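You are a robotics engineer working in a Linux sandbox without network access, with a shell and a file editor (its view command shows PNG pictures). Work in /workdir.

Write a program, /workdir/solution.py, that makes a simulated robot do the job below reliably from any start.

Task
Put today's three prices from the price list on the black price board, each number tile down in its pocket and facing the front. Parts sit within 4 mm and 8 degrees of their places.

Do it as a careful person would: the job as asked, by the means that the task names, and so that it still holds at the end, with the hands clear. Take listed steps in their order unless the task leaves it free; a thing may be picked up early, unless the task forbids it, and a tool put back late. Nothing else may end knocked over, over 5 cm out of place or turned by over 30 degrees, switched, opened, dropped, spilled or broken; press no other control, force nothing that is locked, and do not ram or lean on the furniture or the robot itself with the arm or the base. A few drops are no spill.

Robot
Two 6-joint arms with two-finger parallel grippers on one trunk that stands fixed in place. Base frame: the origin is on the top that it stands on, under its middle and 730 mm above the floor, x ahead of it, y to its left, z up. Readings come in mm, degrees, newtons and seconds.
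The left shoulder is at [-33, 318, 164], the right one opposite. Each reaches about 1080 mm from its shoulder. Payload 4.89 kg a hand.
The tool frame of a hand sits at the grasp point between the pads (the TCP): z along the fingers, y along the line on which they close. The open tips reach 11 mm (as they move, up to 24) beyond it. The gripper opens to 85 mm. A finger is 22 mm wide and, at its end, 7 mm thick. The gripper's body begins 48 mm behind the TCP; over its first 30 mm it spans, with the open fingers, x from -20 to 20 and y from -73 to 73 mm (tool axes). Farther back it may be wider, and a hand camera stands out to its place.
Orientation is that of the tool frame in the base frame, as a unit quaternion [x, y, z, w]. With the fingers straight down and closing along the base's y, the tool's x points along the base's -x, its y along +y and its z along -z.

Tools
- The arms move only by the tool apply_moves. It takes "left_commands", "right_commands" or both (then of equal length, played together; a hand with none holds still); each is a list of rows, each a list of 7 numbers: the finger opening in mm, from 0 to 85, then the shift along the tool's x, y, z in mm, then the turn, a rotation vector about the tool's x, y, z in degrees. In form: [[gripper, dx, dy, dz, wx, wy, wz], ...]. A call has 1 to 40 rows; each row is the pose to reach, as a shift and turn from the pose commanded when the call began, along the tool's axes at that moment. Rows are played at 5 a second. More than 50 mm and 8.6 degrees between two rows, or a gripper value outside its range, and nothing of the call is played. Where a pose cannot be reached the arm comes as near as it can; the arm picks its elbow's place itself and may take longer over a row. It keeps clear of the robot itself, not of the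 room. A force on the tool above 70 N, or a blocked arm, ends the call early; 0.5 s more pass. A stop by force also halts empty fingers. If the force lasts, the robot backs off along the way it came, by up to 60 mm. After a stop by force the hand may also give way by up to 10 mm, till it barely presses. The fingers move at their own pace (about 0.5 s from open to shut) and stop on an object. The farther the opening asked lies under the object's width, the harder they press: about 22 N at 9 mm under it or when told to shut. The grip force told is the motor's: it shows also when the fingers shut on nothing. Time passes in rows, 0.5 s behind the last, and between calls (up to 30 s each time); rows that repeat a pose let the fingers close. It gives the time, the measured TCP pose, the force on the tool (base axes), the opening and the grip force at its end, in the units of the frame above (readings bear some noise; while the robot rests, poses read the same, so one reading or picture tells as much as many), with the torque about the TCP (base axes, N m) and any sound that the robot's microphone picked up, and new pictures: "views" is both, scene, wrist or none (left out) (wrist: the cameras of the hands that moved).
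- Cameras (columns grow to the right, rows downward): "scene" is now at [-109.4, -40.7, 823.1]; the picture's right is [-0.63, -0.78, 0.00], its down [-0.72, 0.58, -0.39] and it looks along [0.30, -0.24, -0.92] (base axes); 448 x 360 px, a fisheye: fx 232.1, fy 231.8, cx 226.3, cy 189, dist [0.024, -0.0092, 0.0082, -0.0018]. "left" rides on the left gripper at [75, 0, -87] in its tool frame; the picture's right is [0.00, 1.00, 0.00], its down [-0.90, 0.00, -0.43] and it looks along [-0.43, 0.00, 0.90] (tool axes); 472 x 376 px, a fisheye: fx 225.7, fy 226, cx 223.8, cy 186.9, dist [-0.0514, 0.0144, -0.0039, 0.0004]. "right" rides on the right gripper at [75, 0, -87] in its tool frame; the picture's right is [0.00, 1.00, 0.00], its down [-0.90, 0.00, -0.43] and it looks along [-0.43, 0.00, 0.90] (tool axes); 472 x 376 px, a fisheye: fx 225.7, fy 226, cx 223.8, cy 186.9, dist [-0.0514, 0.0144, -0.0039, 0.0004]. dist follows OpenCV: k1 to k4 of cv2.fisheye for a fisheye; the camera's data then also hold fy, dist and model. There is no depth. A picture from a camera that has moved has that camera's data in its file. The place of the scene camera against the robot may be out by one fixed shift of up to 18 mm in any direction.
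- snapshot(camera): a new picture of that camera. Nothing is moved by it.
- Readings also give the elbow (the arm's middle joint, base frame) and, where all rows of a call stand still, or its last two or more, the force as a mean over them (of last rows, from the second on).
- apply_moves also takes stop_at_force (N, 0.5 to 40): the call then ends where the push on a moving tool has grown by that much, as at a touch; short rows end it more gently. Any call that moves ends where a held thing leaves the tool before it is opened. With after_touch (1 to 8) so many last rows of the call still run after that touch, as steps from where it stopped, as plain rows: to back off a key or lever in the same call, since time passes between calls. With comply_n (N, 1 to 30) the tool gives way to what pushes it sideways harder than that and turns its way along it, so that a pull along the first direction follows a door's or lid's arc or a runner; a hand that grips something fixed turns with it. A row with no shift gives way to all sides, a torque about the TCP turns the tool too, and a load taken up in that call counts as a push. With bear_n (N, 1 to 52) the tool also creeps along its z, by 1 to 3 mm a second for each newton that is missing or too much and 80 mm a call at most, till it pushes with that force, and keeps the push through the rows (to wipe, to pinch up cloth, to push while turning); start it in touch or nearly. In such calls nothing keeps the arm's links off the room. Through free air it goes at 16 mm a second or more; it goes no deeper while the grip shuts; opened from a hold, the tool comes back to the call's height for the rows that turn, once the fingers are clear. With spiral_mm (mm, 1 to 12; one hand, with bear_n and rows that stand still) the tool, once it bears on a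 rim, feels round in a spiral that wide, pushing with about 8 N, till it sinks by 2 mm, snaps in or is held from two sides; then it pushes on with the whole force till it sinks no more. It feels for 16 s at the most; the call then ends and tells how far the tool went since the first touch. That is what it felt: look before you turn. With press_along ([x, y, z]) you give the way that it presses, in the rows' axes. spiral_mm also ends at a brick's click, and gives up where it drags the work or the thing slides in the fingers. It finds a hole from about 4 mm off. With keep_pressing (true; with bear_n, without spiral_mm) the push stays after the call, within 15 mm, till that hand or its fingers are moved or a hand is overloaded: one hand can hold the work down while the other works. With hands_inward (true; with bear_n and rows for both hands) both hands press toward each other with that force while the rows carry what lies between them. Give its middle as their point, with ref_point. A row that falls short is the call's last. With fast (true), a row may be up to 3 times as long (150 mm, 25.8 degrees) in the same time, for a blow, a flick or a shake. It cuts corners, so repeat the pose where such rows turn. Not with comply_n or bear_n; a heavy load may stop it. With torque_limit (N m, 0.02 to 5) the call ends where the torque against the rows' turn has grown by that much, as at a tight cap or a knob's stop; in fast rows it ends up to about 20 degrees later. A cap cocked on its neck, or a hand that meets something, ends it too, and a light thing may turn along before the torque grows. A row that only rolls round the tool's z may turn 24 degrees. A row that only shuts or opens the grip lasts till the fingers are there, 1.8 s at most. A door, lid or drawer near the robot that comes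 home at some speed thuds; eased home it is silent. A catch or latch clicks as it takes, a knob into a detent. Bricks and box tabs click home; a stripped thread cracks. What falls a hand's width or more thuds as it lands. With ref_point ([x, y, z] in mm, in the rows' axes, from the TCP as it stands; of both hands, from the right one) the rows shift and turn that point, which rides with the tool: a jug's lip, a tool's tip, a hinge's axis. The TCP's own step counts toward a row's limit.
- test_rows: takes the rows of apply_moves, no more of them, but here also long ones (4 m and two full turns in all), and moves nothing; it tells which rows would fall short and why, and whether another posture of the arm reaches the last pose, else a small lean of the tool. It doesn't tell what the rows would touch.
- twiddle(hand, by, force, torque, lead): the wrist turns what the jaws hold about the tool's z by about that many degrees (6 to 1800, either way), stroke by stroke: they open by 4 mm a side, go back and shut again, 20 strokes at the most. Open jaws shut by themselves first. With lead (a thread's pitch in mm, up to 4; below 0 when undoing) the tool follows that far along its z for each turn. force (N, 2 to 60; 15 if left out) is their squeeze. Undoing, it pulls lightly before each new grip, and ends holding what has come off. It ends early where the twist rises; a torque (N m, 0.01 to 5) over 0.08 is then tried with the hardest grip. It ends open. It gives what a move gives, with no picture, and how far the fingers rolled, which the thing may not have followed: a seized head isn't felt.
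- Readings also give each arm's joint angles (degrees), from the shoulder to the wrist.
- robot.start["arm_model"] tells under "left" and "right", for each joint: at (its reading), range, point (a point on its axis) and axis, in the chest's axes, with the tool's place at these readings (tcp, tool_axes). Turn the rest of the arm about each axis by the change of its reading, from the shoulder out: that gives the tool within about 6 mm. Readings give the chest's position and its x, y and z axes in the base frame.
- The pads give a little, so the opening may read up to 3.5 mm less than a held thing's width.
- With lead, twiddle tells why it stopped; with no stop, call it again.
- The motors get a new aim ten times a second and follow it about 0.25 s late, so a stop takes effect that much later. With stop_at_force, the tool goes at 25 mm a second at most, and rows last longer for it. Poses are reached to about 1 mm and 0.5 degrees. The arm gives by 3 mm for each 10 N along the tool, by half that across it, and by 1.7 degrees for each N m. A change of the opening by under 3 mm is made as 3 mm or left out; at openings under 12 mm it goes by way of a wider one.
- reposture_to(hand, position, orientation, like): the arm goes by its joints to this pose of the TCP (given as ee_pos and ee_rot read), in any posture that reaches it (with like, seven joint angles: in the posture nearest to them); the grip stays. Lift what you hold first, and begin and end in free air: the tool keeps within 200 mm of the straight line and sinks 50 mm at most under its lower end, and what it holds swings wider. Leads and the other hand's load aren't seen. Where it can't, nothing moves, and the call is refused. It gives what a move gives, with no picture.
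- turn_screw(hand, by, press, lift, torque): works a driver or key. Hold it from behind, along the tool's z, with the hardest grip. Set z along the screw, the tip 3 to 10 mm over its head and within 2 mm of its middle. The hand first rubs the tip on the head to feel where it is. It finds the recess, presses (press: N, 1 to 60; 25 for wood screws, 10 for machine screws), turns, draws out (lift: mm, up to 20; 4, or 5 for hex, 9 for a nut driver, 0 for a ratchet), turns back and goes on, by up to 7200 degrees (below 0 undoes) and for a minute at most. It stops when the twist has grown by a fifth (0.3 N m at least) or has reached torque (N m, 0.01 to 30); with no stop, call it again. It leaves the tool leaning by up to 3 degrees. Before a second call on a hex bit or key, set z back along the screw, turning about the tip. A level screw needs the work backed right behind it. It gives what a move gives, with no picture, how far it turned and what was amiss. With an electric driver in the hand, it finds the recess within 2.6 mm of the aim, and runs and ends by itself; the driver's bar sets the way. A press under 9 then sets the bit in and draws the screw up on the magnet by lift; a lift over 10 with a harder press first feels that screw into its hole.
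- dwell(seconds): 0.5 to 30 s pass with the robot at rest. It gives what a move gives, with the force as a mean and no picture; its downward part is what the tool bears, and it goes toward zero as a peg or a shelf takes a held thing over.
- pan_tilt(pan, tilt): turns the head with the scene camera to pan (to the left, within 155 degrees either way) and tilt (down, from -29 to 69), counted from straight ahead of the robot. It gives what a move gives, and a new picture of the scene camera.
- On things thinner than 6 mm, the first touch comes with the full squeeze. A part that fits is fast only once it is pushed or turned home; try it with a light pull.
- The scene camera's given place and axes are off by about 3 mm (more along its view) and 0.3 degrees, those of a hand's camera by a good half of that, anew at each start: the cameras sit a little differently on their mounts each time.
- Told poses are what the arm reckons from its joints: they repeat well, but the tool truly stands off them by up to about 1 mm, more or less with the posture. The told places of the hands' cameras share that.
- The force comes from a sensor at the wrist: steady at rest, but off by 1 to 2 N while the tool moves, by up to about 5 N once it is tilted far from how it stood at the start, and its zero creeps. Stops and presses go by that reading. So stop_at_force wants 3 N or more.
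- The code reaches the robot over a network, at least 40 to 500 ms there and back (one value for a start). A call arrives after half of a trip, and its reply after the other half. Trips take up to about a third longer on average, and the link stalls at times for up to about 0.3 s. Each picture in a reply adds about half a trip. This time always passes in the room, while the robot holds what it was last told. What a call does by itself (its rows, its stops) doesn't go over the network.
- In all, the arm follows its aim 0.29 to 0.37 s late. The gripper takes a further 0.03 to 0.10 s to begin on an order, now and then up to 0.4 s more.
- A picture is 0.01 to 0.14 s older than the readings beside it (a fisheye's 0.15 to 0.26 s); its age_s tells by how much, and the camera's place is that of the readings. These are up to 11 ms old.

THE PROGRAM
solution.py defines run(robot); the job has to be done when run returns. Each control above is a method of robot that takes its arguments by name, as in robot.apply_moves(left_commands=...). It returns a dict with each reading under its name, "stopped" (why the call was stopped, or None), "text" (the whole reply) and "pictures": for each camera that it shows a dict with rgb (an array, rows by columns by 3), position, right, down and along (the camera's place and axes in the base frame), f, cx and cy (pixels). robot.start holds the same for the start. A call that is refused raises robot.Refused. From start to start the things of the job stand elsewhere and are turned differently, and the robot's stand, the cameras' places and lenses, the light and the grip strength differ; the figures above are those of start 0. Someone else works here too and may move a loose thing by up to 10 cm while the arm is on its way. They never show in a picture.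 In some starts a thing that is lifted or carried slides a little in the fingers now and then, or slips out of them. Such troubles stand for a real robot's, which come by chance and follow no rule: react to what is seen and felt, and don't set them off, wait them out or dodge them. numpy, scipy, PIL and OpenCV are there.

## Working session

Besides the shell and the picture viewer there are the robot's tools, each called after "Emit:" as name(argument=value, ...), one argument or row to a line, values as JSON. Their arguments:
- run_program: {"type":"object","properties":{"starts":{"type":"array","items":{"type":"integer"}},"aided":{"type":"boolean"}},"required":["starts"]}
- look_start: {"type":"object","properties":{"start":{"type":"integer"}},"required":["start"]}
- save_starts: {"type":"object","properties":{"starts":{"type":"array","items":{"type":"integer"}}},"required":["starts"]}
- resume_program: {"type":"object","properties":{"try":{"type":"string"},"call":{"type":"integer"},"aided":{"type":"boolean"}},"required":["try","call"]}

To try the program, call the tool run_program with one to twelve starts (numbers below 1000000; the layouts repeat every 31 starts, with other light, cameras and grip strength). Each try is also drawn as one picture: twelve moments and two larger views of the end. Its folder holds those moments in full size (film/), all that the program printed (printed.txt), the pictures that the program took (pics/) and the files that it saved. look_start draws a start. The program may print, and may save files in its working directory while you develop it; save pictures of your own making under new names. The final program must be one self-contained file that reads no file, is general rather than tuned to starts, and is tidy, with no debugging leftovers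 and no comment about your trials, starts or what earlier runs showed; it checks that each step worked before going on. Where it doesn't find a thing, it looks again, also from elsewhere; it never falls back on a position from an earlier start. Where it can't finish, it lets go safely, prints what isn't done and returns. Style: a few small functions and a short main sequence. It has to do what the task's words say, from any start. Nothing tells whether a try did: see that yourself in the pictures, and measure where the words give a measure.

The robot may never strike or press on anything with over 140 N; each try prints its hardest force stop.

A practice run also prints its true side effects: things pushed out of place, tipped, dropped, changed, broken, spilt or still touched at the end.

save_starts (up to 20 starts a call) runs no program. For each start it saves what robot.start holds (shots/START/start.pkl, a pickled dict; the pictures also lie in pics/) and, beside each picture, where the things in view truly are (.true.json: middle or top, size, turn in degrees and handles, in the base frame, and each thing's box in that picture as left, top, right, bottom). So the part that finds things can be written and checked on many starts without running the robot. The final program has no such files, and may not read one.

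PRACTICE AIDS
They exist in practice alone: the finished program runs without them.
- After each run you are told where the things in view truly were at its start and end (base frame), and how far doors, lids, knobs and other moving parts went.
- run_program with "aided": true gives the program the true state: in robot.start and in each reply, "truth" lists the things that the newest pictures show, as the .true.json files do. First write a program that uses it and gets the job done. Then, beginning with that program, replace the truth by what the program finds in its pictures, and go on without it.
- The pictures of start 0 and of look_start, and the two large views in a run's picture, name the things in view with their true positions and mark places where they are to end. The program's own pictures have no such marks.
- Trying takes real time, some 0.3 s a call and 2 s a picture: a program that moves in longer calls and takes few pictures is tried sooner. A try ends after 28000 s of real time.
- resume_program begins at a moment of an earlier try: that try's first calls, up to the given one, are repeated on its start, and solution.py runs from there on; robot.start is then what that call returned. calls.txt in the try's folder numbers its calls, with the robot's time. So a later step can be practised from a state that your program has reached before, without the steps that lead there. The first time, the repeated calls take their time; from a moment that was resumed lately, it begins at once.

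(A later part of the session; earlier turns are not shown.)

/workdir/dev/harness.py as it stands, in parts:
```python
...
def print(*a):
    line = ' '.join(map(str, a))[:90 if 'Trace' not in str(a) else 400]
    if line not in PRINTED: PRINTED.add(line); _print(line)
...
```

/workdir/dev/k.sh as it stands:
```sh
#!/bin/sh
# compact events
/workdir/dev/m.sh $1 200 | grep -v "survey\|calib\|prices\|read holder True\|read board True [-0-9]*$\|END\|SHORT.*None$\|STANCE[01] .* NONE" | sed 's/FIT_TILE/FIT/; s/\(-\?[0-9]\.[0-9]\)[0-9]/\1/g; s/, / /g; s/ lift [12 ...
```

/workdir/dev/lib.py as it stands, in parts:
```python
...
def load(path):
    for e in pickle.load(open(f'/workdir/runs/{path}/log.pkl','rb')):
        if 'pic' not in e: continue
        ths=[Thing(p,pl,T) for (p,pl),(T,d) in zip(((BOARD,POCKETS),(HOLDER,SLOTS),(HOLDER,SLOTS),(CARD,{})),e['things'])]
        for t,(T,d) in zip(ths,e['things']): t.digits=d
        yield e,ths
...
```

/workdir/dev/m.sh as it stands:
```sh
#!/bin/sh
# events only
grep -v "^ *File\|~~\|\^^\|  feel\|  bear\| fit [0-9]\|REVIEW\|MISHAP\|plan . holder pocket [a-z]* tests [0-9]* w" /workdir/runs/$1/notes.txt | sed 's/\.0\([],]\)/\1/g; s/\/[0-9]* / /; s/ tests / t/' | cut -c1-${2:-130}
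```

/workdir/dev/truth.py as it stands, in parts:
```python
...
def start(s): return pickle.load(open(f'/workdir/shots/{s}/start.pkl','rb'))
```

Emit:
run_program(
  starts=[258,274,277,272,259,267,273,275,276,278,250,252],
  aided=true,
)

```text
start 258: the program ran to its end; ended at 1556 s after 915 calls; force stops 0; side effects: none; picture: runs/024_start258/film.png
truly, at the start (base frame, mm): number two tile middle [227.0, 73.0, 32.0], turned -98.0 degrees; number four tile middle [172.0, 80.0, 32.0], turned -98.0 degrees; number five tile middle [299.0, -466.0, 32.0], turned -79.0 degrees; number zero tile middle [287.0, 110.0, 32.0], turned -98.0 degrees; number one tile middle [233.0, 117.0, 32.0], turned -98.0 degrees; number nine tile middle [191.0, -486.0, 32.0], turned -79.0 degrees; number zero tile middle [281.0, 65.0, 32.0], turned -98.0 degrees; number zero tile middle [275.0, 20.0, 32.0], turned -98.0 degrees; number eight tile middle [262.0, -564.0, 32.0], turned -79.0 degrees; number seven tile middle [254.0, -520.0, 32.0], turned -79.0 degrees; number five tile middle [308.0, -510.0, 32.0], turned -79.0 degrees; price list middle [503.0, -122.0, 133.0], turned -88.0 degrees; number three tile middle [220.0, 28.0, 32.0], turned -98.0 degrees
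truly, at the end (base frame, mm): number two tile middle [337.0, -228.0, 105.0], turned -90.0 degrees; number four tile middle [337.0, -268.0, 105.0], turned -90.0 degrees; number five tile middle [337.0, -308.0, 105.0], turned -90.0 degrees; number zero tile middle [337.0, -348.0, 105.0], turned -90.0 degrees; number one tile middle [287.0, -228.0, 69.0], turned -90.0 degrees; number nine tile middle [287.0, -268.0, 69.0], turned -90.0 degrees; number zero tile middle [287.0, -308.0, 69.0], turned -90.0 degrees; number zero tile middle [287.0, -348.0, 69.0], turned -90.0 degrees; number eight tile middle [237.0, -268.0, 33.0], turned -90.0 degrees; number seven tile middle [237.0, -308.0, 33.0], turned -90.0 degrees; number five tile middle [237.0, -348.0, 33.0], turned -90.0 degrees; mill rotor middle [420.0, 535.0, 66.0], turned -90.0 degrees
end 1555 1911

start 274: the program ran to its end; ended at 1167 s after 672 calls; force stops 0; side effects: none; picture: runs/024_start274/film.png
truly, at the start (base frame, mm): number two tile middle [208.0, 67.0, 32.0], turned -99.0 degrees; number four tile middle [154.0, 75.0, 32.0], turned -99.0 degrees; number five tile middle [423.0, -398.0, 32.0], turned -100.0 degrees; number zero tile middle [269.0, 103.0, 32.0], turned -99.0 degrees; number one tile middle [215.0, 112.0, 32.0], turned -99.0 degrees; number nine tile middle [314.0, -379.0, 32.0], turned -100.0 degrees; number zero tile middle [263.0, 59.0, 32.0], turned -99.0 degrees; number zero tile middle [256.0, 14.0, 32.0], turned -99.0 degrees; number eight tile middle [353.0, -477.0, 32.0], turned -100.0 degrees; number seven tile middle [361.0, -433.0, 32.0], turned -100.0 degrees; number five tile middle [415.0, -442.0, 32.0], turned -100.0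 degrees; number six tile middle [408.0, -486.0, 32.0], turned -100.0 degrees; price list middle [489.0, -52.0, 133.0], turned -86.0 degrees; number six tile middle [368.0, -388.0, 32.0], turned -100.0 degrees; tile holder middle [361.0, -433.0, 9.0], turned -100.0 degrees
truly, at the end (base frame, mm): number two tile middle [337.0, -179.0, 105.0], turned -90.0 degrees; number four tile middle [337.0, -219.0, 105.0], turned -90.0 degrees; number five tile middle [337.0, -259.0, 105.0], turned -90.0 degrees; number zero tile middle [337.0, -298.0, 105.0], turned -90.0 degrees; number one tile middle [287.0, -178.0, 69.0], turned -90.0 degrees; number nine tile middle [287.0, -218.0, 69.0], turned -90.0 degrees; number zero tile middle [286.0, -258.0, 69.0], turned -90.0 degrees; number zero tile middle [285.0, -299.0, 69.0], turned -90.0 degrees; number eight tile middle [237.0, -218.0, 33.0], turned -90.0 degrees; number seven tile middle [237.0, -259.0, 33.0], turned -90.0 degrees; number five tile middle [237.0, -298.0, 33.0], turned -90.0 degrees
end 1166 1511

start 277: the program ran to its end; ended at 1125 s after 968 calls; force stops 0; side effects: none; picture: runs/024_start277/film.png
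truly, at the start (base frame, mm): number two tile middle [190.0, 45.0, 32.0], turned -117.0 degrees; number five tile middle [280.0, -459.0, 32.0], turned -87.0 degrees; number zero tile middle [259.0, 61.0, 32.0], turned -117.0 degrees; number one tile middle [210.0, 86.0, 32.0], turned -117.0 degrees; number nine tile middle [170.0, -464.0, 32.0], turned -87.0 degrees; number zero tile middle [239.0, 21.0, 32.0], turned -117.0 degrees; number zero tile middle [219.0, -20.0, 32.0], turned -117.0 degrees; number eight tile middle [230.0, -552.0, 32.0], turned -87.0 degrees; number seven tile middle [227.0, -507.0, 32.0], turned -87.0 degrees; number five tile middle [282.0, -504.0, 32.0], turned -87.0 degrees; price list middle [510.0, -152.0, 133.0], turned -94.0 degrees
truly, at the end (base frame, mm): number two tile middle [337.0, -228.0, 105.0], turned -90.0 degrees; number four tile middle [337.0, -268.0, 105.0], turned -90.0 degrees; number five tile middle [337.0, -308.0, 105.0], turned -90.0 degrees; number zero tile middle [337.0, -348.0, 105.0], turned -90.0 degrees; number one tile middle [287.0, -228.0, 69.0], turned -90.0 degrees; number nine tile middle [287.0, -268.0, 69.0], turned -90.0 degrees; number zero tile middle [287.0, -308.0, 69.0], turned -90.0 degrees; number zero tile middle [287.0, -348.0, 69.0], turned -91.0 degrees; number eight tile middle [237.0, -268.0, 33.0], turned -90.0 degrees; number seven tile middle [237.0, -308.0, 33.0], turned -90.0 degrees; number five tile middle [237.0, -348.0, 33.0], turned -90.0 degrees; mill rotor middle [420.0, 535.0, 66.0], turned -90.0 degrees
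end 1125 1609

start 272: the program ran to its end; ended at 1658 s after 1224 calls; force stops 0; side effects: none; picture: runs/024_start272/film.png
truly, at the start (base frame, mm): number two tile middle [254.0, 17.0, 32.0], turned -62.0 degrees; number four tile middle [205.0, -8.0, 32.0], turned -62.0 degrees; number five tile middle [358.0, -523.0, 32.0], turned -88.0 degrees; number zero tile middle [282.0, 82.0, 32.0], turned -62.0 degrees; number one tile middle [233.0, 57.0, 32.0], turned -62.0 degrees; number nine tile middle [248.0, -527.0, 32.0], turned -88.0 degrees; number zero tile middle [303.0, 43.0, 32.0], turned -62.0 degrees; number zero tile middle [324.0, 3.0, 32.0], turned -62.0 degrees; number eight tile middle [307.0, -615.0, 32.0], turned -88.0 degrees; number seven tile middle [305.0, -570.0, 32.0], turned -88.0 degrees; number five tile middle [360.0, -568.0, 32.0], turned -88.0 degrees; number three tile middle [275.0, -23.0, 32.0], turned -62.0 degrees; price list middle [524.0, -208.0, 133.0], turned -93.0 degrees; tile holder middle [254.0, 17.0, 9.0], turned -62.0 degrees; number three tile middle [184.0, 31.0, 32.0], turned -62.0 degrees; number six tile middle [362.0, -613.0, 32.0], turned -88.0 degrees
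truly, at the end (base frame, mm): number two tile middle [287.0, -278.0, 105.0], turned -90.0 degrees; number four tile middle [287.0, -318.0, 105.0], turned -90.0 degrees; number five tile middle [287.0, -358.0, 105.0], turned -90.0 degrees; number zero tile middle [287.0, -398.0, 105.0], turned -90.0 degrees; number one tile middle [237.0, -278.0, 69.0], turned -90.0 degrees; number nine tile middle [237.0, -318.0, 69.0], turned -90.0 degrees; number zero tile middle [238.0, -358.0, 69.0], turned -90.0 degrees; number zero tile middle [238.0, -398.0, 69.0], turned -90.0 degrees; number eight tile middle [187.0, -318.0, 33.0], turned -90.0 degrees; number seven tile middle [187.0, -358.0, 33.0], turned -90.0 degrees; number five tile middle [187.0, -398.0, 33.0], turned -90.0 degrees; mill rotor middle [370.0, 485.0, 66.0], turned -90.0 degrees
Setback: the left arm finds no free way
end 1658 2258

start 259: the program ran to its end; ended at 1014 s after 773 calls; force stops 0; side effects: none; picture: runs/024_start259/film.png
truly, at the start (base frame, mm): number five tile middle [266.0, -299.0, 32.0], turned -64.0 degrees; number zero tile middle [146.0, 254.0, 32.0], turned -99.0 degrees; number one tile middle [92.0, 263.0, 32.0], turned -99.0 degrees; number nine tile middle [167.0, -348.0, 32.0], turned -64.0 degrees; number zero tile middle [139.0, 210.0, 32.0], turned -99.0 degrees; number zero tile middle [132.0, 165.0, 32.0], turned -99.0 degrees; number eight tile middle [256.0, -404.0, 32.0], turned -64.0 degrees; number seven tile middle [236.0, -364.0, 32.0], turned -64.0 degrees; number five tile middle [286.0, -340.0, 32.0], turned -64.0 degrees; price list middle [383.0, 2.0, 133.0], turned -79.0 degrees; number six tile middle [306.0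, -380.0, 32.0], turned -64.0 degrees; tile holder middle [236.0, -364.0, 9.0], turned -64.0 degrees; number six tile middle [217.0, -323.0, 32.0], turned -64.0 degrees
truly, at the end (base frame, mm): number two tile middle [187.0, -78.0, 105.0], turned -90.0 degrees; number four tile middle [187.0, -118.0, 105.0], turned -90.0 degrees; number five tile middle [187.0, -158.0, 105.0], turned -90.0 degrees; number zero tile middle [187.0, -198.0, 105.0], turned -89.0 degrees; number one tile middle [137.0, -78.0, 69.0], turned -90.0 degrees; number nine tile middle [137.0, -118.0, 69.0], turned -90.0 degrees; number zero tile middle [137.0, -158.0, 69.0], turned -90.0 degrees; number zero tile middle [137.0, -198.0, 69.0], turned -89.0 degrees; number eight tile middle [87.0, -118.0, 33.0], turned -91.0 degrees; number seven tile middle [87.0, -158.0, 33.0], turned -89.0 degrees; number five tile middle [87.0, -198.0, 33.0], turned -90.0 degrees
end 1014 1471

start 267: the program ran to its end; ended at 808 s after 2071 calls; force stops 0; side effects: none; picture: runs/024_start267/film.png
truly, at the start (base frame, mm): number two tile middle [109.0, 211.0, 32.0], turned -123.0 degrees; number four tile middle [63.0, 241.0, 32.0], turned -123.0 degrees; number five tile middle [281.0, -269.0, 32.0], turned -79.0 degrees; number zero tile middle [179.0, 218.0, 32.0], turned -123.0 degrees; number one tile middle [133.0, 248.0, 32.0], turned -123.0 degrees; number nine tile middle [173.0, -290.0, 32.0], turned -79.0 degrees; number zero tile middle [155.0, 180.0, 32.0], turned -123.0 degrees; number zero tile middle [130.0, 143.0, 32.0], turned -123.0 degrees; number eight tile middle [245.0, -368.0, 32.0], turned -79.0 degrees; number seven tile middle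 [236.0, -324.0, 32.0], turned -79.0 degrees; number five tile middle [290.0, -313.0, 32.0], turned -79.0 degrees; number six tile middle [299.0, -357.0, 32.0], turned -79.0 degrees; price list middle [388.0, 6.0, 133.0], turned -76.0 degrees; number six tile middle [227.0, -279.0, 32.0], turned -79.0 degrees; tile holder middle [236.0, -324.0, 9.0], turned -79.0 degrees
truly, at the end (base frame, mm): number two tile middle [109.0, 211.0, 32.0], turned -123.0 degrees; number four tile middle [63.0, 241.0, 32.0], turned -123.0 degrees; number five tile middle [281.0, -269.0, 32.0], turned -79.0 degrees; number zero tile middle [179.0, 218.0, 32.0], turned -123.0 degrees; number one tile middle [133.0, 248.0, 32.0], turned -123.0 degrees; number zero tile middle [155.0, 180.0, 32.0], turned -123.0 degrees; number zero tile middle [130.0, 143.0, 32.0], turned -123.0 degrees; number seven tile middle [264.0, -322.0, 21.0], turned -79.0 degrees
Setback: the right arm finds no free way
Setback: the right hand cannot see the pockets
The prices are not all set: these pockets (row from the front, place from the right) are n
end 808 1947

start 273: the program ran to its end; ended at 919 s after 617 calls; force stops 0; side effects: none; picture: runs/024_start273/film.png
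truly, at the start (base frame, mm): number two tile middle [239.0, 69.0, 32.0], turned -113.0 degrees; number four tile middle [188.0, 90.0, 32.0], turned -113.0 degrees; number five tile middle [379.0, -465.0, 32.0], turned -83.0 degrees; number zero tile middle [307.0, 88.0, 32.0], turned -113.0 degrees; number one tile middle [257.0, 110.0, 32.0], turned -113.0 degrees; number nine tile middle [270.0, -479.0, 32.0], turned -83.0 degrees; number zero tile middle [289.0, 47.0, 32.0], turned -113.0 degrees; number zero tile middle [272.0, 6.0, 32.0], turned -113.0 degrees; number eight tile middle [336.0, -561.0, 32.0], turned -83.0 degrees; number seven tile middle [330.0, -516.0, 32.0], turned -83.0 degrees; number five tile middle [385.0, -509.0, 32.0], turned -83.0 degrees; price list middle [500.0, -121.0, 133.0], turned -92.0 degrees; number six tile middle [325.0, -472.0, 32.0], turned -83.0 degrees; number six tile middle [390.0, -554.0, 32.0], turned -83.0 degrees; number three tile middle [221.0, 27.0, 32.0], turned -113.0 degrees; tile holder middle [330.0, -516.0, 9.0], turned -83.0 degrees
truly, at the end (base frame, mm): number two tile middle [337.0, -228.0, 105.0], turned -89.0 degrees; number four tile middle [337.0, -268.0, 105.0], turned -90.0 degrees; number five tile middle [337.0, -308.0, 105.0], turned -90.0 degrees; number zero tile middle [337.0, -348.0, 105.0], turned -90.0 degrees; number one tile middle [287.0, -228.0, 69.0], turned -90.0 degrees; number nine tile middle [287.0, -268.0, 69.0], turned -90.0 degrees; number zero tile middle [287.0, -308.0, 69.0], turned -90.0 degrees; number zero tile middle [287.0, -348.0, 69.0], turned -90.0 degrees; number eight tile middle [237.0, -268.0, 33.0], turned -90.0 degrees; number seven tile middle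 [237.0, -308.0, 33.0], turned -91.0 degrees; number five tile middle [237.0, -348.0, 33.0], turned -90.0 degrees; mill rotor middle [420.0, 535.0, 66.0], turned -90.0 degrees
end 919 1303

start 275: the program ran to its end; ended at 1018 s after 646 calls; force stops 0; side effects: none; picture: runs/024_start275/film.png
truly, at the start (base frame, mm): number two tile middle [151.0, 170.0, 32.0], turned -109.0 degrees; number five tile middle [345.0, -258.0, 32.0], turned -94.0 degrees; number zero tile middle [218.0, 195.0, 32.0], turned -109.0 degrees; number one tile middle [166.0, 213.0, 32.0], turned -109.0 degrees; number nine tile middle [236.0, -250.0, 32.0], turned -94.0 degrees; number zero tile middle [203.0, 152.0, 32.0], turned -109.0 degrees; number zero tile middle [189.0, 110.0, 32.0], turned -109.0 degrees; number eight tile middle [284.0, -344.0, 32.0], turned -94.0 degrees; number seven tile middle [287.0, -299.0, 32.0], turned -94.0 degrees; number five tile middle [342.0, -303.0, 32.0], turned -94.0 degrees; price list middle [545.0, 25.0, 133.0], turned -107.0 degrees; number six tile middle [338.0, -348.0, 32.0], turned -94.0 degrees
truly, at the end (base frame, mm): number two tile middle [337.0, -28.0, 105.0], turned -90.0 degrees; number four tile middle [268.0, -58.0, 38.0], turned 159.0 degrees; number five tile middle [337.0, -108.0, 105.0], turned -90.0 degrees; number zero tile middle [337.0, -148.0, 105.0], turned -90.0 degrees; number one tile middle [287.0, -28.0, 69.0], turned -90.0 degrees; number nine tile middle [287.0, -68.0, 69.0], turned -91.0 degrees; number zero tile middle [287.0, -108.0, 69.0], turned -90.0 degrees; number zero tile middle [287.0, -148.0, 69.0], turned -90.0 degrees; number eight tile middle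 [237.0, -68.0, 33.0], turned -90.0 degrees; number seven tile middle [237.0, -108.0, 33.0], turned -90.0 degrees; number five tile middle [237.0, -148.0, 33.0], turned -90.0 degrees
Setback: there is no tile with a 4
The prices are not all set: these pockets (row from the front, place from the right) are n
end 1018 1390

start 276: the program ran to its end; ended at 1189 s after 772 calls; force stops 0; side effects: none; picture: runs/024_start276/film.png
truly, at the start (base frame, mm): number two tile middle [164.0, 123.0, 32.0], turned -120.0 degrees; number four tile middle [117.0, 151.0, 32.0], turned -120.0 degrees; number five tile middle [345.0, -392.0, 32.0], turned -115.0 degrees; number zero tile middle [234.0, 134.0, 32.0], turned -120.0 degrees; number one tile middle [187.0, 162.0, 32.0], turned -120.0 degrees; number nine tile middle [246.0, -345.0, 32.0], turned -115.0 degrees; number zero tile middle [211.0, 95.0, 32.0], turned -120.0 degrees; number zero tile middle [189.0, 57.0, 32.0], turned -120.0 degrees; number eight tile middle [257.0, -450.0, 32.0], turned -115.0 degrees; number seven tile middle [276.0, -410.0, 32.0], turned -115.0 degrees; number five tile middle [326.0, -433.0, 32.0], turned -115.0 degrees; price list middle [581.0, -131.0, 133.0], turned -94.0 degrees; number three tile middle [141.0, 84.0, 32.0], turned -120.0 degrees; tile holder middle [164.0, 123.0, 9.0], turned -120.0 degrees
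truly, at the end (base frame, mm): number two tile middle [337.0, -128.0, 105.0], turned -90.0 degrees; number four tile middle [337.0, -168.0, 105.0], turned -90.0 degrees; number five tile middle [337.0, -208.0, 105.0], turned -90.0 degrees; number zero tile middle [337.0, -248.0, 105.0], turned -90.0 degrees; number one tile middle [287.0, -128.0, 69.0], turned -90.0 degrees; number nine tile middle [287.0, -168.0, 69.0], turned -90.0 degrees; number zero tile middle [287.0, -208.0, 69.0], turned -90.0 degrees; number zero tile middle [287.0, -248.0, 69.0], turned -90.0 degrees; number eight tile middle [237.0, -168.0, 33.0], turned -90.0 degrees; number seven tile middle [237.0, -208.0, 33.0], turned -90.0 degrees; number five tile middle [237.0, -248.0, 33.0], turned -90.0 degrees
end 1189 1513

start 278: the program ran to its end; ended at 1056 s after 712 calls; force stops 0; side effects: none; picture: runs/024_start278/film.png
truly, at the start (base frame, mm): number two tile middle [308.0, 62.0, 32.0], turned -59.0 degrees; number four tile middle [260.0, 34.0, 32.0], turned -59.0 degrees; number five tile middle [297.0, -414.0, 32.0], turned -61.0 degrees; number zero tile middle [332.0, 129.0, 32.0], turned -59.0 degrees; number one tile middle [284.0, 101.0, 32.0], turned -59.0 degrees; number nine tile middle [201.0, -468.0, 32.0], turned -61.0 degrees; number zero tile middle [355.0, 90.0, 32.0], turned -59.0 degrees; number zero tile middle [378.0, 52.0, 32.0], turned -59.0 degrees; number eight tile middle [292.0, -520.0, 32.0], turned -61.0 degrees; number seven tile middle [271.0, -481.0, 32.0], turned -61.0 degrees; number five tile middle [319.0, -454.0, 32.0], turned -61.0 degrees; price list middle [531.0, -183.0, 133.0], turned -88.0 degrees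; number three tile middle [331.0, 23.0, 32.0], turned -59.0 degrees; tile holder middle [308.0, 62.0, 9.0], turned -59.0 degrees; number three tile middle [237.0, 73.0, 32.0], turned -59.0 degrees
truly, at the end (base frame, mm): number two tile middle [337.0, -228.0, 105.0], turned -90.0 degrees; number four tile middle [337.0, -268.0, 105.0], turned -90.0 degrees; number five tile middle [337.0, -308.0, 105.0], turned -90.0 degrees; number zero tile middle [337.0, -348.0, 105.0], turned -90.0 degrees; number one tile middle [287.0, -228.0, 69.0], turned -90.0 degrees; number nine tile middle [287.0, -268.0, 69.0], turned -90.0 degrees; number zero tile middle [287.0, -308.0, 69.0], turned -90.0 degrees; number zero tile middle [287.0, -348.0, 69.0], turned -90.0 degrees; number eight tile middle [237.0, -268.0, 33.0], turned -90.0 degrees; number seven tile middle [237.0, -308.0, 33.0], turned -90.0 degrees; number five tile middle [237.0, -348.0, 33.0], turned -89.0 degrees; mill rotor middle [420.0, 535.0, 66.0], turned -90.0 degrees
end 1056 1488

start 250: the program ran to its end; ended at 1607 s after 1050 calls; force stops 0; side effects: none; picture: runs/024_start250/film.png
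truly, at the start (base frame, mm): number two tile middle [269.0, 45.0, 32.0], turned -128.0 degrees; number four tile middle [225.0, 78.0, 32.0], turned -128.0 degrees; number five tile middle [382.0, -510.0, 32.0], turned -120.0 degrees; number zero tile middle [340.0, 47.0, 32.0], turned -128.0 degrees; number one tile middle [296.0, 80.0, 32.0], turned -128.0 degrees; number nine tile middle [287.0, -455.0, 32.0], turned -120.0 degrees; number zero tile middle [312.0, 11.0, 32.0], turned -128.0 degrees; number zero tile middle [285.0, -25.0, 32.0], turned -128.0 degrees; number eight tile middle [290.0, -560.0, 32.0], turned -120.0 degrees; number seven tile middle [312.0, -521.0, 32.0], turned -120.0 degrees; number five tile middle [360.0, -549.0, 32.0], turned -120.0 degrees; number three tile middle [241.0, 9.0, 32.0], turned -128.0 degrees; tile holder middle [269.0, 45.0, 9.0], turned -128.0 degrees; number three tile middle [253.0, 114.0, 32.0], turned -128.0 degrees; price list middle [592.0, -277.0, 133.0], turned -94.0 degrees
truly, at the end (base frame, mm): number two tile middle [337.0, -229.0, 105.0], turned -90.0 degrees; number four tile middle [337.0, -269.0, 105.0], turned -90.0 degrees; number five tile middle [237.0, -348.0, 33.0], turned -90.0 degrees; number zero tile middle [337.0, -348.0, 105.0], turned -90.0 degrees; number one tile middle [287.0, -228.0, 69.0], turned -90.0 degrees; number nine tile middle [287.0, -268.0, 69.0], turned -90.0 degrees; number zero tile middle [287.0, -308.0, 69.0], turned -90.0 degrees; number zero tile middle [287.0, -348.0, 69.0], turned -90.0 degrees; number eight tile middle [237.0, -268.0, 33.0], turned -90.0 degrees; number seven tile middle [237.0, -308.0, 33.0], turned -90.0 degrees; number five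 tile middle [352.0, -385.0, 16.0], turned -11.0 degrees; mill rotor middle [420.0, 535.0, 66.0], turned -90.0 degrees
Setback: there is no tile with a 5
The prices are not all set: these pockets (row from the front, place from the right) are n
end 1606 2051

start 252: the program ran to its end; ended at 1556 s after 1088 calls; force stops 0; side effects: none; picture: runs/024_start252/film.png
truly, at the start (base frame, mm): number two tile middle [270.0, 136.0, 32.0], turned -72.0 degrees; number four tile middle [218.0, 118.0, 32.0], turned -72.0 degrees; number five tile middle [303.0, -314.0, 32.0], turned -83.0 degrees; number zero tile middle [308.0, 195.0, 32.0], turned -72.0 degrees; number one tile middle [256.0, 178.0, 32.0], turned -72.0 degrees; number nine tile middle [194.0, -327.0, 32.0], turned -83.0 degrees; number zero tile middle [322.0, 153.0, 32.0], turned -72.0 degrees; number zero tile middle [336.0, 110.0, 32.0], turned -72.0 degrees; number eight tile middle [259.0, -410.0, 32.0], turned -83.0 degrees; number seven tile middle [254.0, -365.0, 32.0], turned -83.0 degrees; number five tile middle [308.0, -358.0, 32.0], turned -83.0 degrees; price list middle [464.0, -193.0, 133.0], turned -88.0 degrees; number six tile middle [314.0, -403.0, 32.0], turned -83.0 degrees; number six tile middle [248.0, -320.0, 32.0], turned -83.0 degrees; tile holder middle [254.0, -365.0, 9.0], turned -83.0 degrees; number three tile middle [284.0, 93.0, 32.0], turned -72.0 degrees
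truly, at the end (base frame, mm): number two tile middle [237.0, -128.0, 105.0], turned -90.0 degrees; number four tile middle [237.0, -168.0, 105.0], turned -90.0 degrees; number five tile middle [237.0, -208.0, 105.0], turned -90.0 degrees; number zero tile middle [237.0, -248.0, 105.0], turned -90.0 degrees; number one tile middle [187.0, -128.0, 69.0], turned -90.0 degrees; number nine tile middle [187.0, -168.0, 69.0], turned -90.0 degrees; number zero tile middle [187.0, -208.0, 69.0], turned -90.0 degrees; number zero tile middle [187.0, -248.0, 69.0], turned -90.0 degrees; number eight tile middle [137.0, -168.0, 33.0], turned -90.0 degrees; number seven tile middle [137.0, -208.0, 33.0], turned -90.0 degrees; number five tile middle [137.0, -248.0, 33.0], turned -90.0 degrees
end 1556 2027
```

```bash
cd /workdir; dev/k.sh 024_start267 190 | awk '!s[substr($0,index($0," "))]++' | head -24; echo ====; dev/k.sh 024_start275 190; echo ====; dev/k.sh 024_start250 190
```

```text
182 NEW_WHITE None
215 FIT 27 5 [234 -317 33] [238 -322 32] [0 0 1] 286  TRUE {('seven' 239 -323 32 -79 9)}  turned [0 0 1] None
241 None tile STANCE0 right t9 w 5.0 slant 15 [435 -330 25]
255 DROP right [284 -310 123]
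302 FIT 33 5 [297 -309 33] [285 -317 41] [0.4 0 0.8] 191  TRUE {('seven' 285 -317 41 -79 26)}  turned [-0.4 -0 0.8] 7
352 7 tile STANCE2 left t2 NONE
397 SETBACK the right arm finds no free way
528 SETBACK the right hand cannot see the pockets
====

128 DROP right [274 -180 127]
138 NEW_WHITE [290 -200 3]
170 FIT 25 5 [290 -200 15] [277 -192 25] [0 0 1] 541  TRUE {('seven' 277 -193 25 -91 0)}  turned [0 -0 1] 7
190 7 tile pocket right t3 w 5.0 slant 15 [238 -108 33]
444 DROP left [275 -27 184]
448 NEW_WHITE None
479 FIT 39 5 [306 -49 71] [273 -55 35] [0.5 0.7 0.2] 287  TRUE {('four' 268 -58 38 159 90)}  turned [0.5 -0.7 0.2] None
534 None tile STANCE2 left t1 NONE
546 DRAG [273 -55 35] False
546 SETBACK there is no tile with a 4
630 SETBACK there is no tile with a 4
655 FIT 46 5 [273 -55 35] [274 -55 33] [0.3 0.9 0.0] 417  TRUE {('four' 268 -58 38 159 90)}  turned [-0.3 0.9 -0.0] 4
684 NEW_WHITE None
805 4 tile STANCE2 left t1 NONE
816 DRAG [274 -55 33] False
816 SETBACK there is no tile with a 4
823 SETBACK there is no tile with a 4
845 FIT 74 5 [274 -55 35] [273 -56 35] [0.3 0.9 0.0] 427  TRUE {('four' 268 -58 38 159 90)}  turned [-0.3 0.9 -0.0] 4
865 NEW_WHITE None
985 4 tile STANCE2 left t1 NONE
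996 DRAG [273 -56 35] False
996 SETBACK there is no tile with a 4
1003 SETBACK there is no tile with a 4

====

231 DROP right [337 -438 136]
242 NEW_WHITE [370 -435 3]
278 FIT 25 5 [370 -435 15] [360 -430 2] [1 0 0] 1402  TRUE {('five' 362 -430 3 -3 90)}  turned [-1 -0 0] 5
278 5 tile STANCE2 right t6 w 32.0 slant 0 [555 -630 2]
332 FIT 30 5 [555 -630 15] [554 -630 2] [1 0 0] 1461  TRUE {('five' 556 -630 3 45 90)}  turned [-1 0 -0] 5
332 5 tile STANCE0 right t3 w 32.0 slant 45 [450 -675 25]
384 FIT 35 5 [450 -675 15] [449 -675 25] [0 0 1] 577  TRUE {('five' 451 -675 25 45 0)}  turned [0 0 1] 5
384 5 tile pocket right t35 w 5.0 slant 30 [236 -349 33]
422 DROP right [315 -372 170]
432 NEW_WHITE None
466 FIT 41 5 [304 -365 71] [352 -386 16] [0 1 0] 339  TRUE {('five' 352 -385 16 -11 90)}
495 FIT 46 5 [352 -386 15] [351 -386 16] [0 1 0] 438  TRUE {('five' 352 -385 16 -11 90)}  turned [0 -1 0] None
561 None tile STANCE2 left t2 NONE
578 DRAG [351 -386 16] False
635 None holder STANCE0 right t3 w 5.0 slant 0 [510 -585 25]
682 FIT 53 5 [510 -585 15] [508 -583 25] [0 0 1] 577  TRUE {('nine' 510 -583 25 135 0)}  turned [-0 0 1] 9
705 9 tile pocket right t3 w 5.0 slant 0 [286 -269 69]
925 FIT 61 5 [450 0 15] [449 -1 25] [0 0 1] 546  TRUE {('zero' 450 0 25 -135 0)}  turned [0 -0 1] 0
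925 0 tile pocket right t3 w 5.0 slant 0 [286 -309 69]
970 SETBACK there is no tile with a 5
1092 SETBACK there is no tile with a 5
1124 FIT 69 5 [351 -386 15] [351 -386 16] [0 1 0] 441  TRUE {('five' 352 -385 16 -11 90)}  turned [0 -1 0] None
1165 NEW_WHITE None
1295 None tile STANCE2 left t2 NONE
1312 DRAG [351 -386 16] False
1312 SETBACK there is no tile with a 5
1325 SETBACK there is no tile with a 5
1357 FIT 93 5 [351 -386 15] [351 -386 16] [0 1 0] 450  TRUE {('five' 352 -385 16 -11 90)}  turned [0 -1 -0] None
1396 NEW_WHITE None
1557 None tile STANCE2 left t2 NONE
1574 DRAG [351 -386 16] False
1574 SETBACK there is no tile with a 5
1587 SETBACK there is no tile with a 5
```

```bash
cd /workdir && grep -B6 -A3 "SETBACK" runs/024_start272/notes.txt | cut -c1-220 | head -30; echo; awk -F/ '$1>100 && $1<260' runs/024_start267/notes.txt | cut -c1-200 | head -30
```

```text
1317/146   feel [0.76, 0.53, 26.61] 4.8 stopped in row 4 (le
1324/146   bear 4 [0.2, -7.8, -31.2] 4.8 stopped in row 5 (left hand): it sank an
1328/146   SHORT left [287.0, -416.1, 191.6, -123.1, -122.7, -9.1] [286.7, -408.0, 149.4, -123.4, -122.9, -8.6] 18.0 None
1336/148   SHORT left [286.7, -412.1, 179.1, -123.4, -122.9, -8.6] [285.9, -407.6, 158.4, -123.7, -123.1, -8.4] 18.0 None
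1338/148   SHORT left [285.8, -411.6, 188.1, -123.7, -123.1, -8.4] [285.1, -406.2, 167.9, -123.9, -123.4, -8.2] 18.0 None
1340/148   SHORT left [284.9, -410.0, 197.7, -123.9, -123.4, -8.2] [284.3, -405.1, 177.1, -124.0, -123.7, -7.5] 18.0 None
1340/148 SETBACK the left arm finds no free way
1359/148   fit 0 offs None 6 -8.5 0.5 0.34
1359/148   fit 0 offs 5 5 0.5 -0.5 0.97
1359/148   fit 0 offs 4 4 0.5 -1.5 0.97

106/23 fit 20 holder 0.93 [234.4, -323.1, 11.5] d [-0.5, -0.3, 0.3]
111/24 fit 21 holder 0.91 [234.0, -322.2, 11.1] d [-0.4, 0.9, -0.4]
134/26 fit 22 holder 0.92 [234.6, -324.0, 11.1] d [0.6, -1.8, 0.0]
143/26 fit 23 holder 0.93 [234.7, -323.0, 11.3] d [0.1, 1.0, 0.2]
143/26 read holder True --N876655
146/27 fit 24 card 0.68 [368.6, -2.1, 13.8] d [-1.0, -6.1, -0.2]
146/27 prices 24501900875
157/27 plan 7 holder pocket right tests 8 w 5.0 slant 15 area 561 lift 1 to [86.0, -157.0, 33.0]
162/28 fit 25 holder 0.89 [235.3, -322.8, 11.1] d [0.6, 0.2, -0.2]
167/28   feel [0.72, 0.23, 0.52] 29.7 None
172/28 MISHAP [234.0, -317.0, 171.0]
182/32 REVIEW [[86.1, -197.3, -0.2], [235.3, -322.8, 11.1], [107.4, 211.0, -33.5], [368.6, -2.1, 13.8]]
182/32 NEW_WHITE None
215/38 FIT_TILE 27 5 [234.0, -317.0, 33.0] [238.0, -322.0, 32.0] [0.0, 0.0, 1.0] 286
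215/38   TRUE {('seven', 239.0, -323.0, 32.0, -79.0, 9)}
241/38   turned [0.0, 0.0, 1.0] None
241/39 plan None tile STANCE0 right tests 9 w 5.0 slant 15 area 561 lift 1 to [435.0, -330.0, 25.0]
250/39   feel [0.62, 0.93, 1.32] 30.0 None
255/39 DROP right [284.0, -310.0, 123.0]
255/39 MISHAP [297.0, -309.0, 123.0]
```

```bash
cd /workdir && awk -F/ '$1>300 && $1<560' runs/024_start267/notes.txt | cut -c1-220 | head -40; echo; awk -F/ '$1>1290 && $1<1330' runs/024_start272/notes.txt | cut -c1-200;  awk -F/ '$1>1340' runs/024_start272/notes.txt | grep -v offs | cut -c1-150 | head -12
```

```text
302/49 FIT_TILE 33 5 [297.0, -309.0, 33.0] [285.0, -317.0, 41.0] [0.47, 0.0, 0.88] 191
302/49   TRUE {('seven', 285.0, -317.0, 41.0, -79.0, 26)}
316/49   turned [-0.47, -0.0, 0.88] 7
326/50 plan 7 tile STANCE0 left tests 1 NONE
339/50 plan 7 tile STANCE1 left tests 2 NONE
352/51 plan 7 tile STANCE2 left tests 2 NONE
368/51   feel [0.26, 0.28, 10.74] 2.4 stopped in row 14 (r
371/51   bear None [-0.4, -0.6, -15.4] 3.9 None
388/51   SHORT right [302.5, -250.0, 160.7, 30.3, 171.0, -7.3] [302.4, -248.6, 169.5, 155.7, 28.2, -21.7] 3.9 None
397/52 SETBACK the right arm finds no free way
406/54   SHORT right [332.9, -186.4, 315.8, 26.6, 170.9, -7.6] [329.5, -188.4, 305.1, 153.3, 37.6, -21.4] 3.9 None
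406/54 SETBACK the right arm finds no free way
416/56 SETBACK the right arm finds no free way
427/58 SETBACK the right arm finds no free way
437/60 SETBACK the right arm finds no free way
442/61   SHORT right [376.1, -75.5, 559.2, 16.1, 172.1, -7.5] [373.5, -78.7, 549.8, 149.7, 49.3, -21.2] 3.9 None
445/61   SHORT right [380.7, -54.0, 603.5, 149.7, 49.3, -21.2] [377.9, -64.3, 580.2, 149.8, 49.3, -20.7] 3.9 None
445/61 SETBACK the right arm finds no free way
452/63   SHORT right [381.7, -51.8, 607.2, 149.8, 49.3, -20.7] [377.7, -64.5, 579.9, 149.7, 49.3, -21.0] 3.9 None
453/63   SHORT right [381.6, -52.0, 606.9, 149.7, 49.3, -21.0] [377.6, -65.1, 581.0, 149.8, 49.4, -20.9] 3.9 None
454/63   SHORT right [381.5, -52.7, 608.0, 149.8, 49.4, -20.9] [377.6, -65.0, 581.0, 149.8, 49.4, -20.9] 3.9 None
454/63 SETBACK the right arm finds no free way
455/63   SHORT right [381.5, -52.6, 608.0, 149.8, 49.4, -20.9] [377.1, -64.6, 581.5, 150.0, 49.4, -20.6] 3.9 None
456/64   SHORT right [380.9, -52.3, 608.6, 150.0, 49.4, -20.6] [377.2, -64.5, 581.5, 150.0, 49.4, -20.6] 3.9 None
457/64   SHORT right [381.0, -52.2, 608.6, 150.0, 49.4, -20.6] [376.9, -64.7, 582.2, 150.0, 49.6, -20.2] 3.9 None
457/64 SETBACK the right arm finds no free way
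458/64   SHORT right [380.5, -52.4, 609.3, 150.0, 49.6, -20.2] [376.9, -64.6, 582.2, 150.0, 49.6, -20.2] 3.9 None
460/64   SHORT right [380.5, -52.3, 609.3, 150.0, 49.6, -20.2] [375.8, -64.7, 582.8, 150.0, 49.6, -20.2] 3.9 None
461/64   SHORT right [379.4, -52.4, 609.9, 150.0, 49.6, -20.2] [376.0, -64.8, 583.3, 150.1, 49.4, -20.1] 3.9 None
461/64 SETBACK the right arm finds no free way
462/64   SHORT right [379.6, -52.5, 610.4, 150.1, 49.4, -20.1] [375.7, -63.9, 583.1, 150.1, 49.4, -20.1] 3.9 None
463/64   SHORT right [379.3, -51.6, 610.2, 150.1, 49.4, -20.1] [375.6, -64.4, 583.7, 150.1, 49.5, -19.8] 3.9 None
464/64   SHORT right [379.1, -52.2, 610.9, 150.1, 49.5, -19.8] [375.2, -64.5, 584.4, 150.2, 49.6, -19.6] 3.9 None
464/64 SETBACK the right arm finds no free way
471/66   SHORT right [378.6, -52.3, 611.6, 150.2, 49.6, -19.6] [375.2, -64.5, 584.3, 150.2, 49.6, -19.6] 3.9 None
472/66   SHORT right [378.6, -52.3, 611.5, 150.2, 49.6, -19.6] [375.1, -64.6, 585.0, 150.2, 49.7, -19.4] 3.9 None
473/66   SHORT right [378.5, -52.4, 612.2, 150.2, 49.7, -19.4] [375.2, -63.7, 584.6, 150.3, 49.8, -19.3] 3.9 None
473/66 SETBACK the right arm finds no free way
474/66   SHORT right [378.5, -51.6, 611.8, 150.3, 49.8, -19.3] [374.9, -64.1, 585.5, 150.3, 49.7, -19.3] 3.9 None
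475/66   SHORT right [378.2, -52.0, 612.8, 150.3, 49.7, -19.3] [374.7, -64.3, 586.1, 150.3, 49.8, -19.1] 3.9 None

1293/145   turned [0.0, 0.0, 1.0] 0
1293/145 plan 0 tile pocket left tests 3 w 5.0 slant 0 area 550 lift 1 to [286.0, -399.0, 105.0]
1302/146   feel [-0.45, -0.17, 0.11] 29.9 None
1313/146   SHORT left [286.1, -398.5, 159.0, 127.6, 127.0, -0.0] [286.5, -401.1, 167.4, 127.3, 126.3, -0.2] 4.8 None
1314/146   SHORT left [286.1, -398.5, 159.0, 127.6, 127.0, -0.0] [285.6, -397.5, 154.2, -127.7, -126.7, -0.2] 4.8 None
1317/146   feel [0.76, 0.53, 26.61] 4.8 stopped in row 4 (le
1324/146   bear 4 [0.2, -7.8, -31.2] 4.8 stopped in row 5 (left hand): it sank an
1328/146   SHORT left [287.0, -416.1, 191.6, -123.1, -122.7, -9.1] [286.7, -408.0, 149.4, -123.4, -122.9, -8.6] 18.0 None
1376/149 read board True 5780091N54-
1403/156 FIT_TILE 89 5 [286.0, -399.0, 107.0] [254.0, -508.0, 2.0] [1.0, 0.0, 0.0] 1435
1403/156   TRUE {('zero', 256.0, -508.0, 3.0, -47.0, 90)}
1427/156   SHORT right [397.6, -432.5, 132.8, -127.3, 127.3, 0.0] [251.9, -667.1, 133.3, 42.8, 174.7, -0.5] 18.0 stopped in row 3 (right hand): the ar
1428/156   SHORT right [271.2, -430.8, 163.5, 21.2, 161.0, -28.6] [258.5, -654.2, 134.7, 42.2, 174.6, -2.5] 18.0 stopped in row 3 (right hand): the ar
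1428/162 FIT_TILE 94 4 [254.0, -508.0, 15.0] [255.0, -508.0, 2.0] [1.0, 0.0, 0.0] 1430
1428/162   TRUE {('zero', 256.0, -508.0, 3.0, -47.0, 90)}
1428/162   turned [1.0, 0.0, -0.0] None
1428/163 plan None tile STANCE0 right tests 4 NONE
1428/163 plan None tile STANCE1 right tests 10 w 50.0 slant 45 area 21 lift 1 to [525.0, -720.0, 16.0]
1440/163   SHORT right [297.9, -552.5, 90.0, -53.3, -126.1, -22.1] [258.8, -653.1, 134.2, 42.7, 174.9, -2.3] 63.6 stopped in row 2 (right hand): the a
1453/163   feel [0.19, -0.15, -0.45] 63.6 None
```

View /workdir/runs/024_start267/film.png

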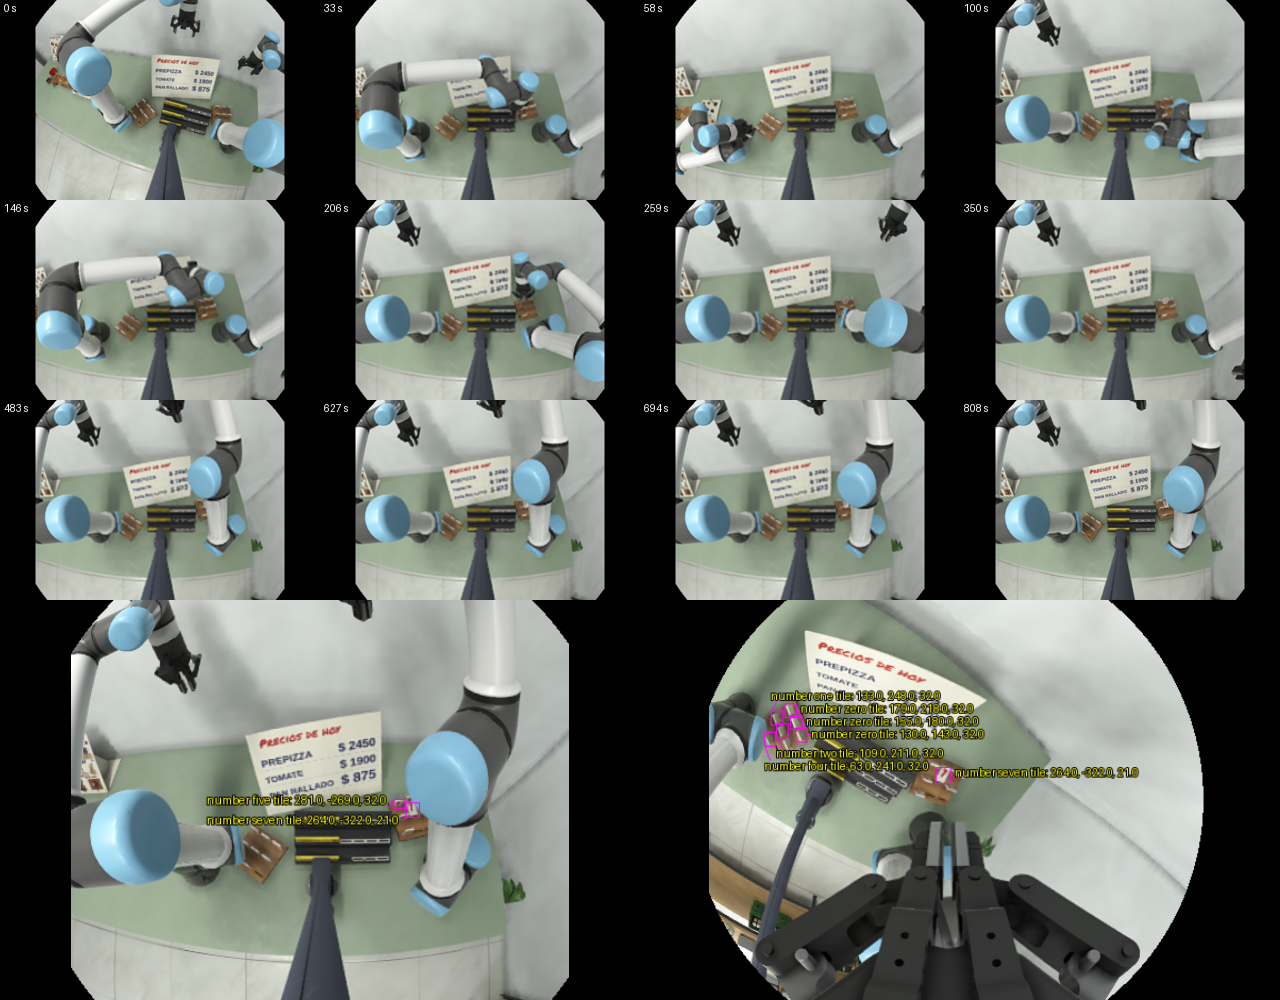

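```bash
cd /workdir && python - <<'E'
import pickle
s=pickle.load(open('shots/0/start.pkl','rb'))
for k,v in s['arm_model']['right'].items(): print(k,v)
print([k for k in s])
E
awk '$2>360 && $2<392' runs/024_start267/calls.txt | grep -v test_rows; awk '$2>360 && $2<392' runs/024_start267/calls.txt | wc -l; grep -B1 -A4 "1427/" runs/024_start272/notes.txt | cut -c150-420
```

```text
at [-92.8, -15.8, 0.0, 95.66, 79.99, 90.0, -92.83]
range [[-170.0, 170.0], [-95.0, 112.0], [0.0, 0.0], [2.0, 164.0], [-66.0, 273.0], [-170.0, 170.0], [-175.0, 175.0]]
point [[60.0, -420.0, 0.0], [197.8, -426.7, 0.0], [197.8, -426.7, 0.0], [72.6, -304.7, 409.0], [53.8, -690.1, 478.0], [180.6, -696.3, 478.0], [175.7, -796.5, 378.3]]
axis [[0.0, 0.0, 1.0], [0.9988, -0.0489, 0.0], [0.0, 0.0, 0.0], [0.9988, -0.0489, 0.0], [-0.9988, 0.0489, 0.0], [0.0489, 0.9988, -0.0025], [-0.0001, -0.0025, -1.0]]
slides [False, False, False, False, False, False, False]
tcp [175.7, -796.8, 236.2]
tool_axes [[-1.0, -0.0005, 0.0001], [-0.0005, 1.0, -0.0025], [-0.0001, -0.0025, -1.0]]
['stopped', 'text', 't', 'left_ee_pos', 'left_ee_rot', 'left_wrist_force', 'left_moment', 'left_opening', 'left_grasp_force', 'left_joint angles', 'left_elbow', 'right_ee_pos', 'right_ee_rot', 'right_wrist_force', 'right_moment', 'right_opening', 'right_grasp_force', 'right_joint angles', 'right_elbow', 'chest position', 'chest axes', 'head pan, tilt', 'pictures', 'arm_model']
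352 360.4 s apply_moves
354 363.8 s apply_moves
355 365.1 s apply_moves
356 368.5 s apply_moves
357 371.4 s apply_moves
358 373.5 s apply_moves
360 375.5 s apply_moves
361 375.6 s snapshot
363 378.8 s apply_moves
364 378.9 s snapshot
366 380.6 s apply_moves
367 385.3 s apply_moves
368 387.0 s apply_moves
369 388.1 s apply_moves
46

rm was blocked (upper arm on something outside); the commanded pose is now the measured one
rm was blocked (upper arm on something outside); the commanded pose is now the measured one
```

```bash
cd /workdir && ls runs/024_start272/film; ls runs/024_start272/pics | tail -60 | grep png | xargs; grep -c "blocked" runs/*/notes.txt | grep -v ":0"; grep -h blocked runs/*/notes.txt | sed 's/.*stopped/stopped/' | cut -c1-110 | sort | uniq -c
```

```text
00_0s.png
01_58s.png
02_112s.png
03_178s.png
04_276s.png
05_408s.png
06_603s.png
07_745s.png
08_920s.png
09_1134s.png
10_1397s.png
11_1658s.png
623_right.png 675_right.png 725_right.png 739_right.png 742_right.png 745_right.png 748_right.png 751_right.png 790_right.png 824_right.png 854_right.png 872_right.png 880_right.png 899_right.png 918_left.png 921_left.png 924_left.png 927_left.png 930_left.png 933_left.png 938_left.png 941_left.png 965_left.png 972_scene.png 975_left.png 978_left.png 981_left.png 984_left.png 987_left.png 990_left.png
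runs/015_start11/notes.txt:1
runs/016_start96/notes.txt:1
runs/019_start100/notes.txt:1
runs/019_start113/notes.txt:1
runs/019_start99/notes.txt:1
runs/024_start272/notes.txt:3
      1 1306/106 SETBACK the right arm is blocked
      1 1543/114 SETBACK the right arm is blocked
      1 1599/109 SETBACK the right arm is blocked
      1 462/39 SETBACK the right arm is blocked
      1 stopped in row 10 (right hand): the arm was blocked (hand on something outside); the commanded pose is now the
      1 stopped in row 2 (right hand): the arm was blocked (upper arm on something outside); the commanded pose is now
      2 stopped in row 3 (right hand): the arm was blocked (upper arm on something outside); the commanded pose is now
```

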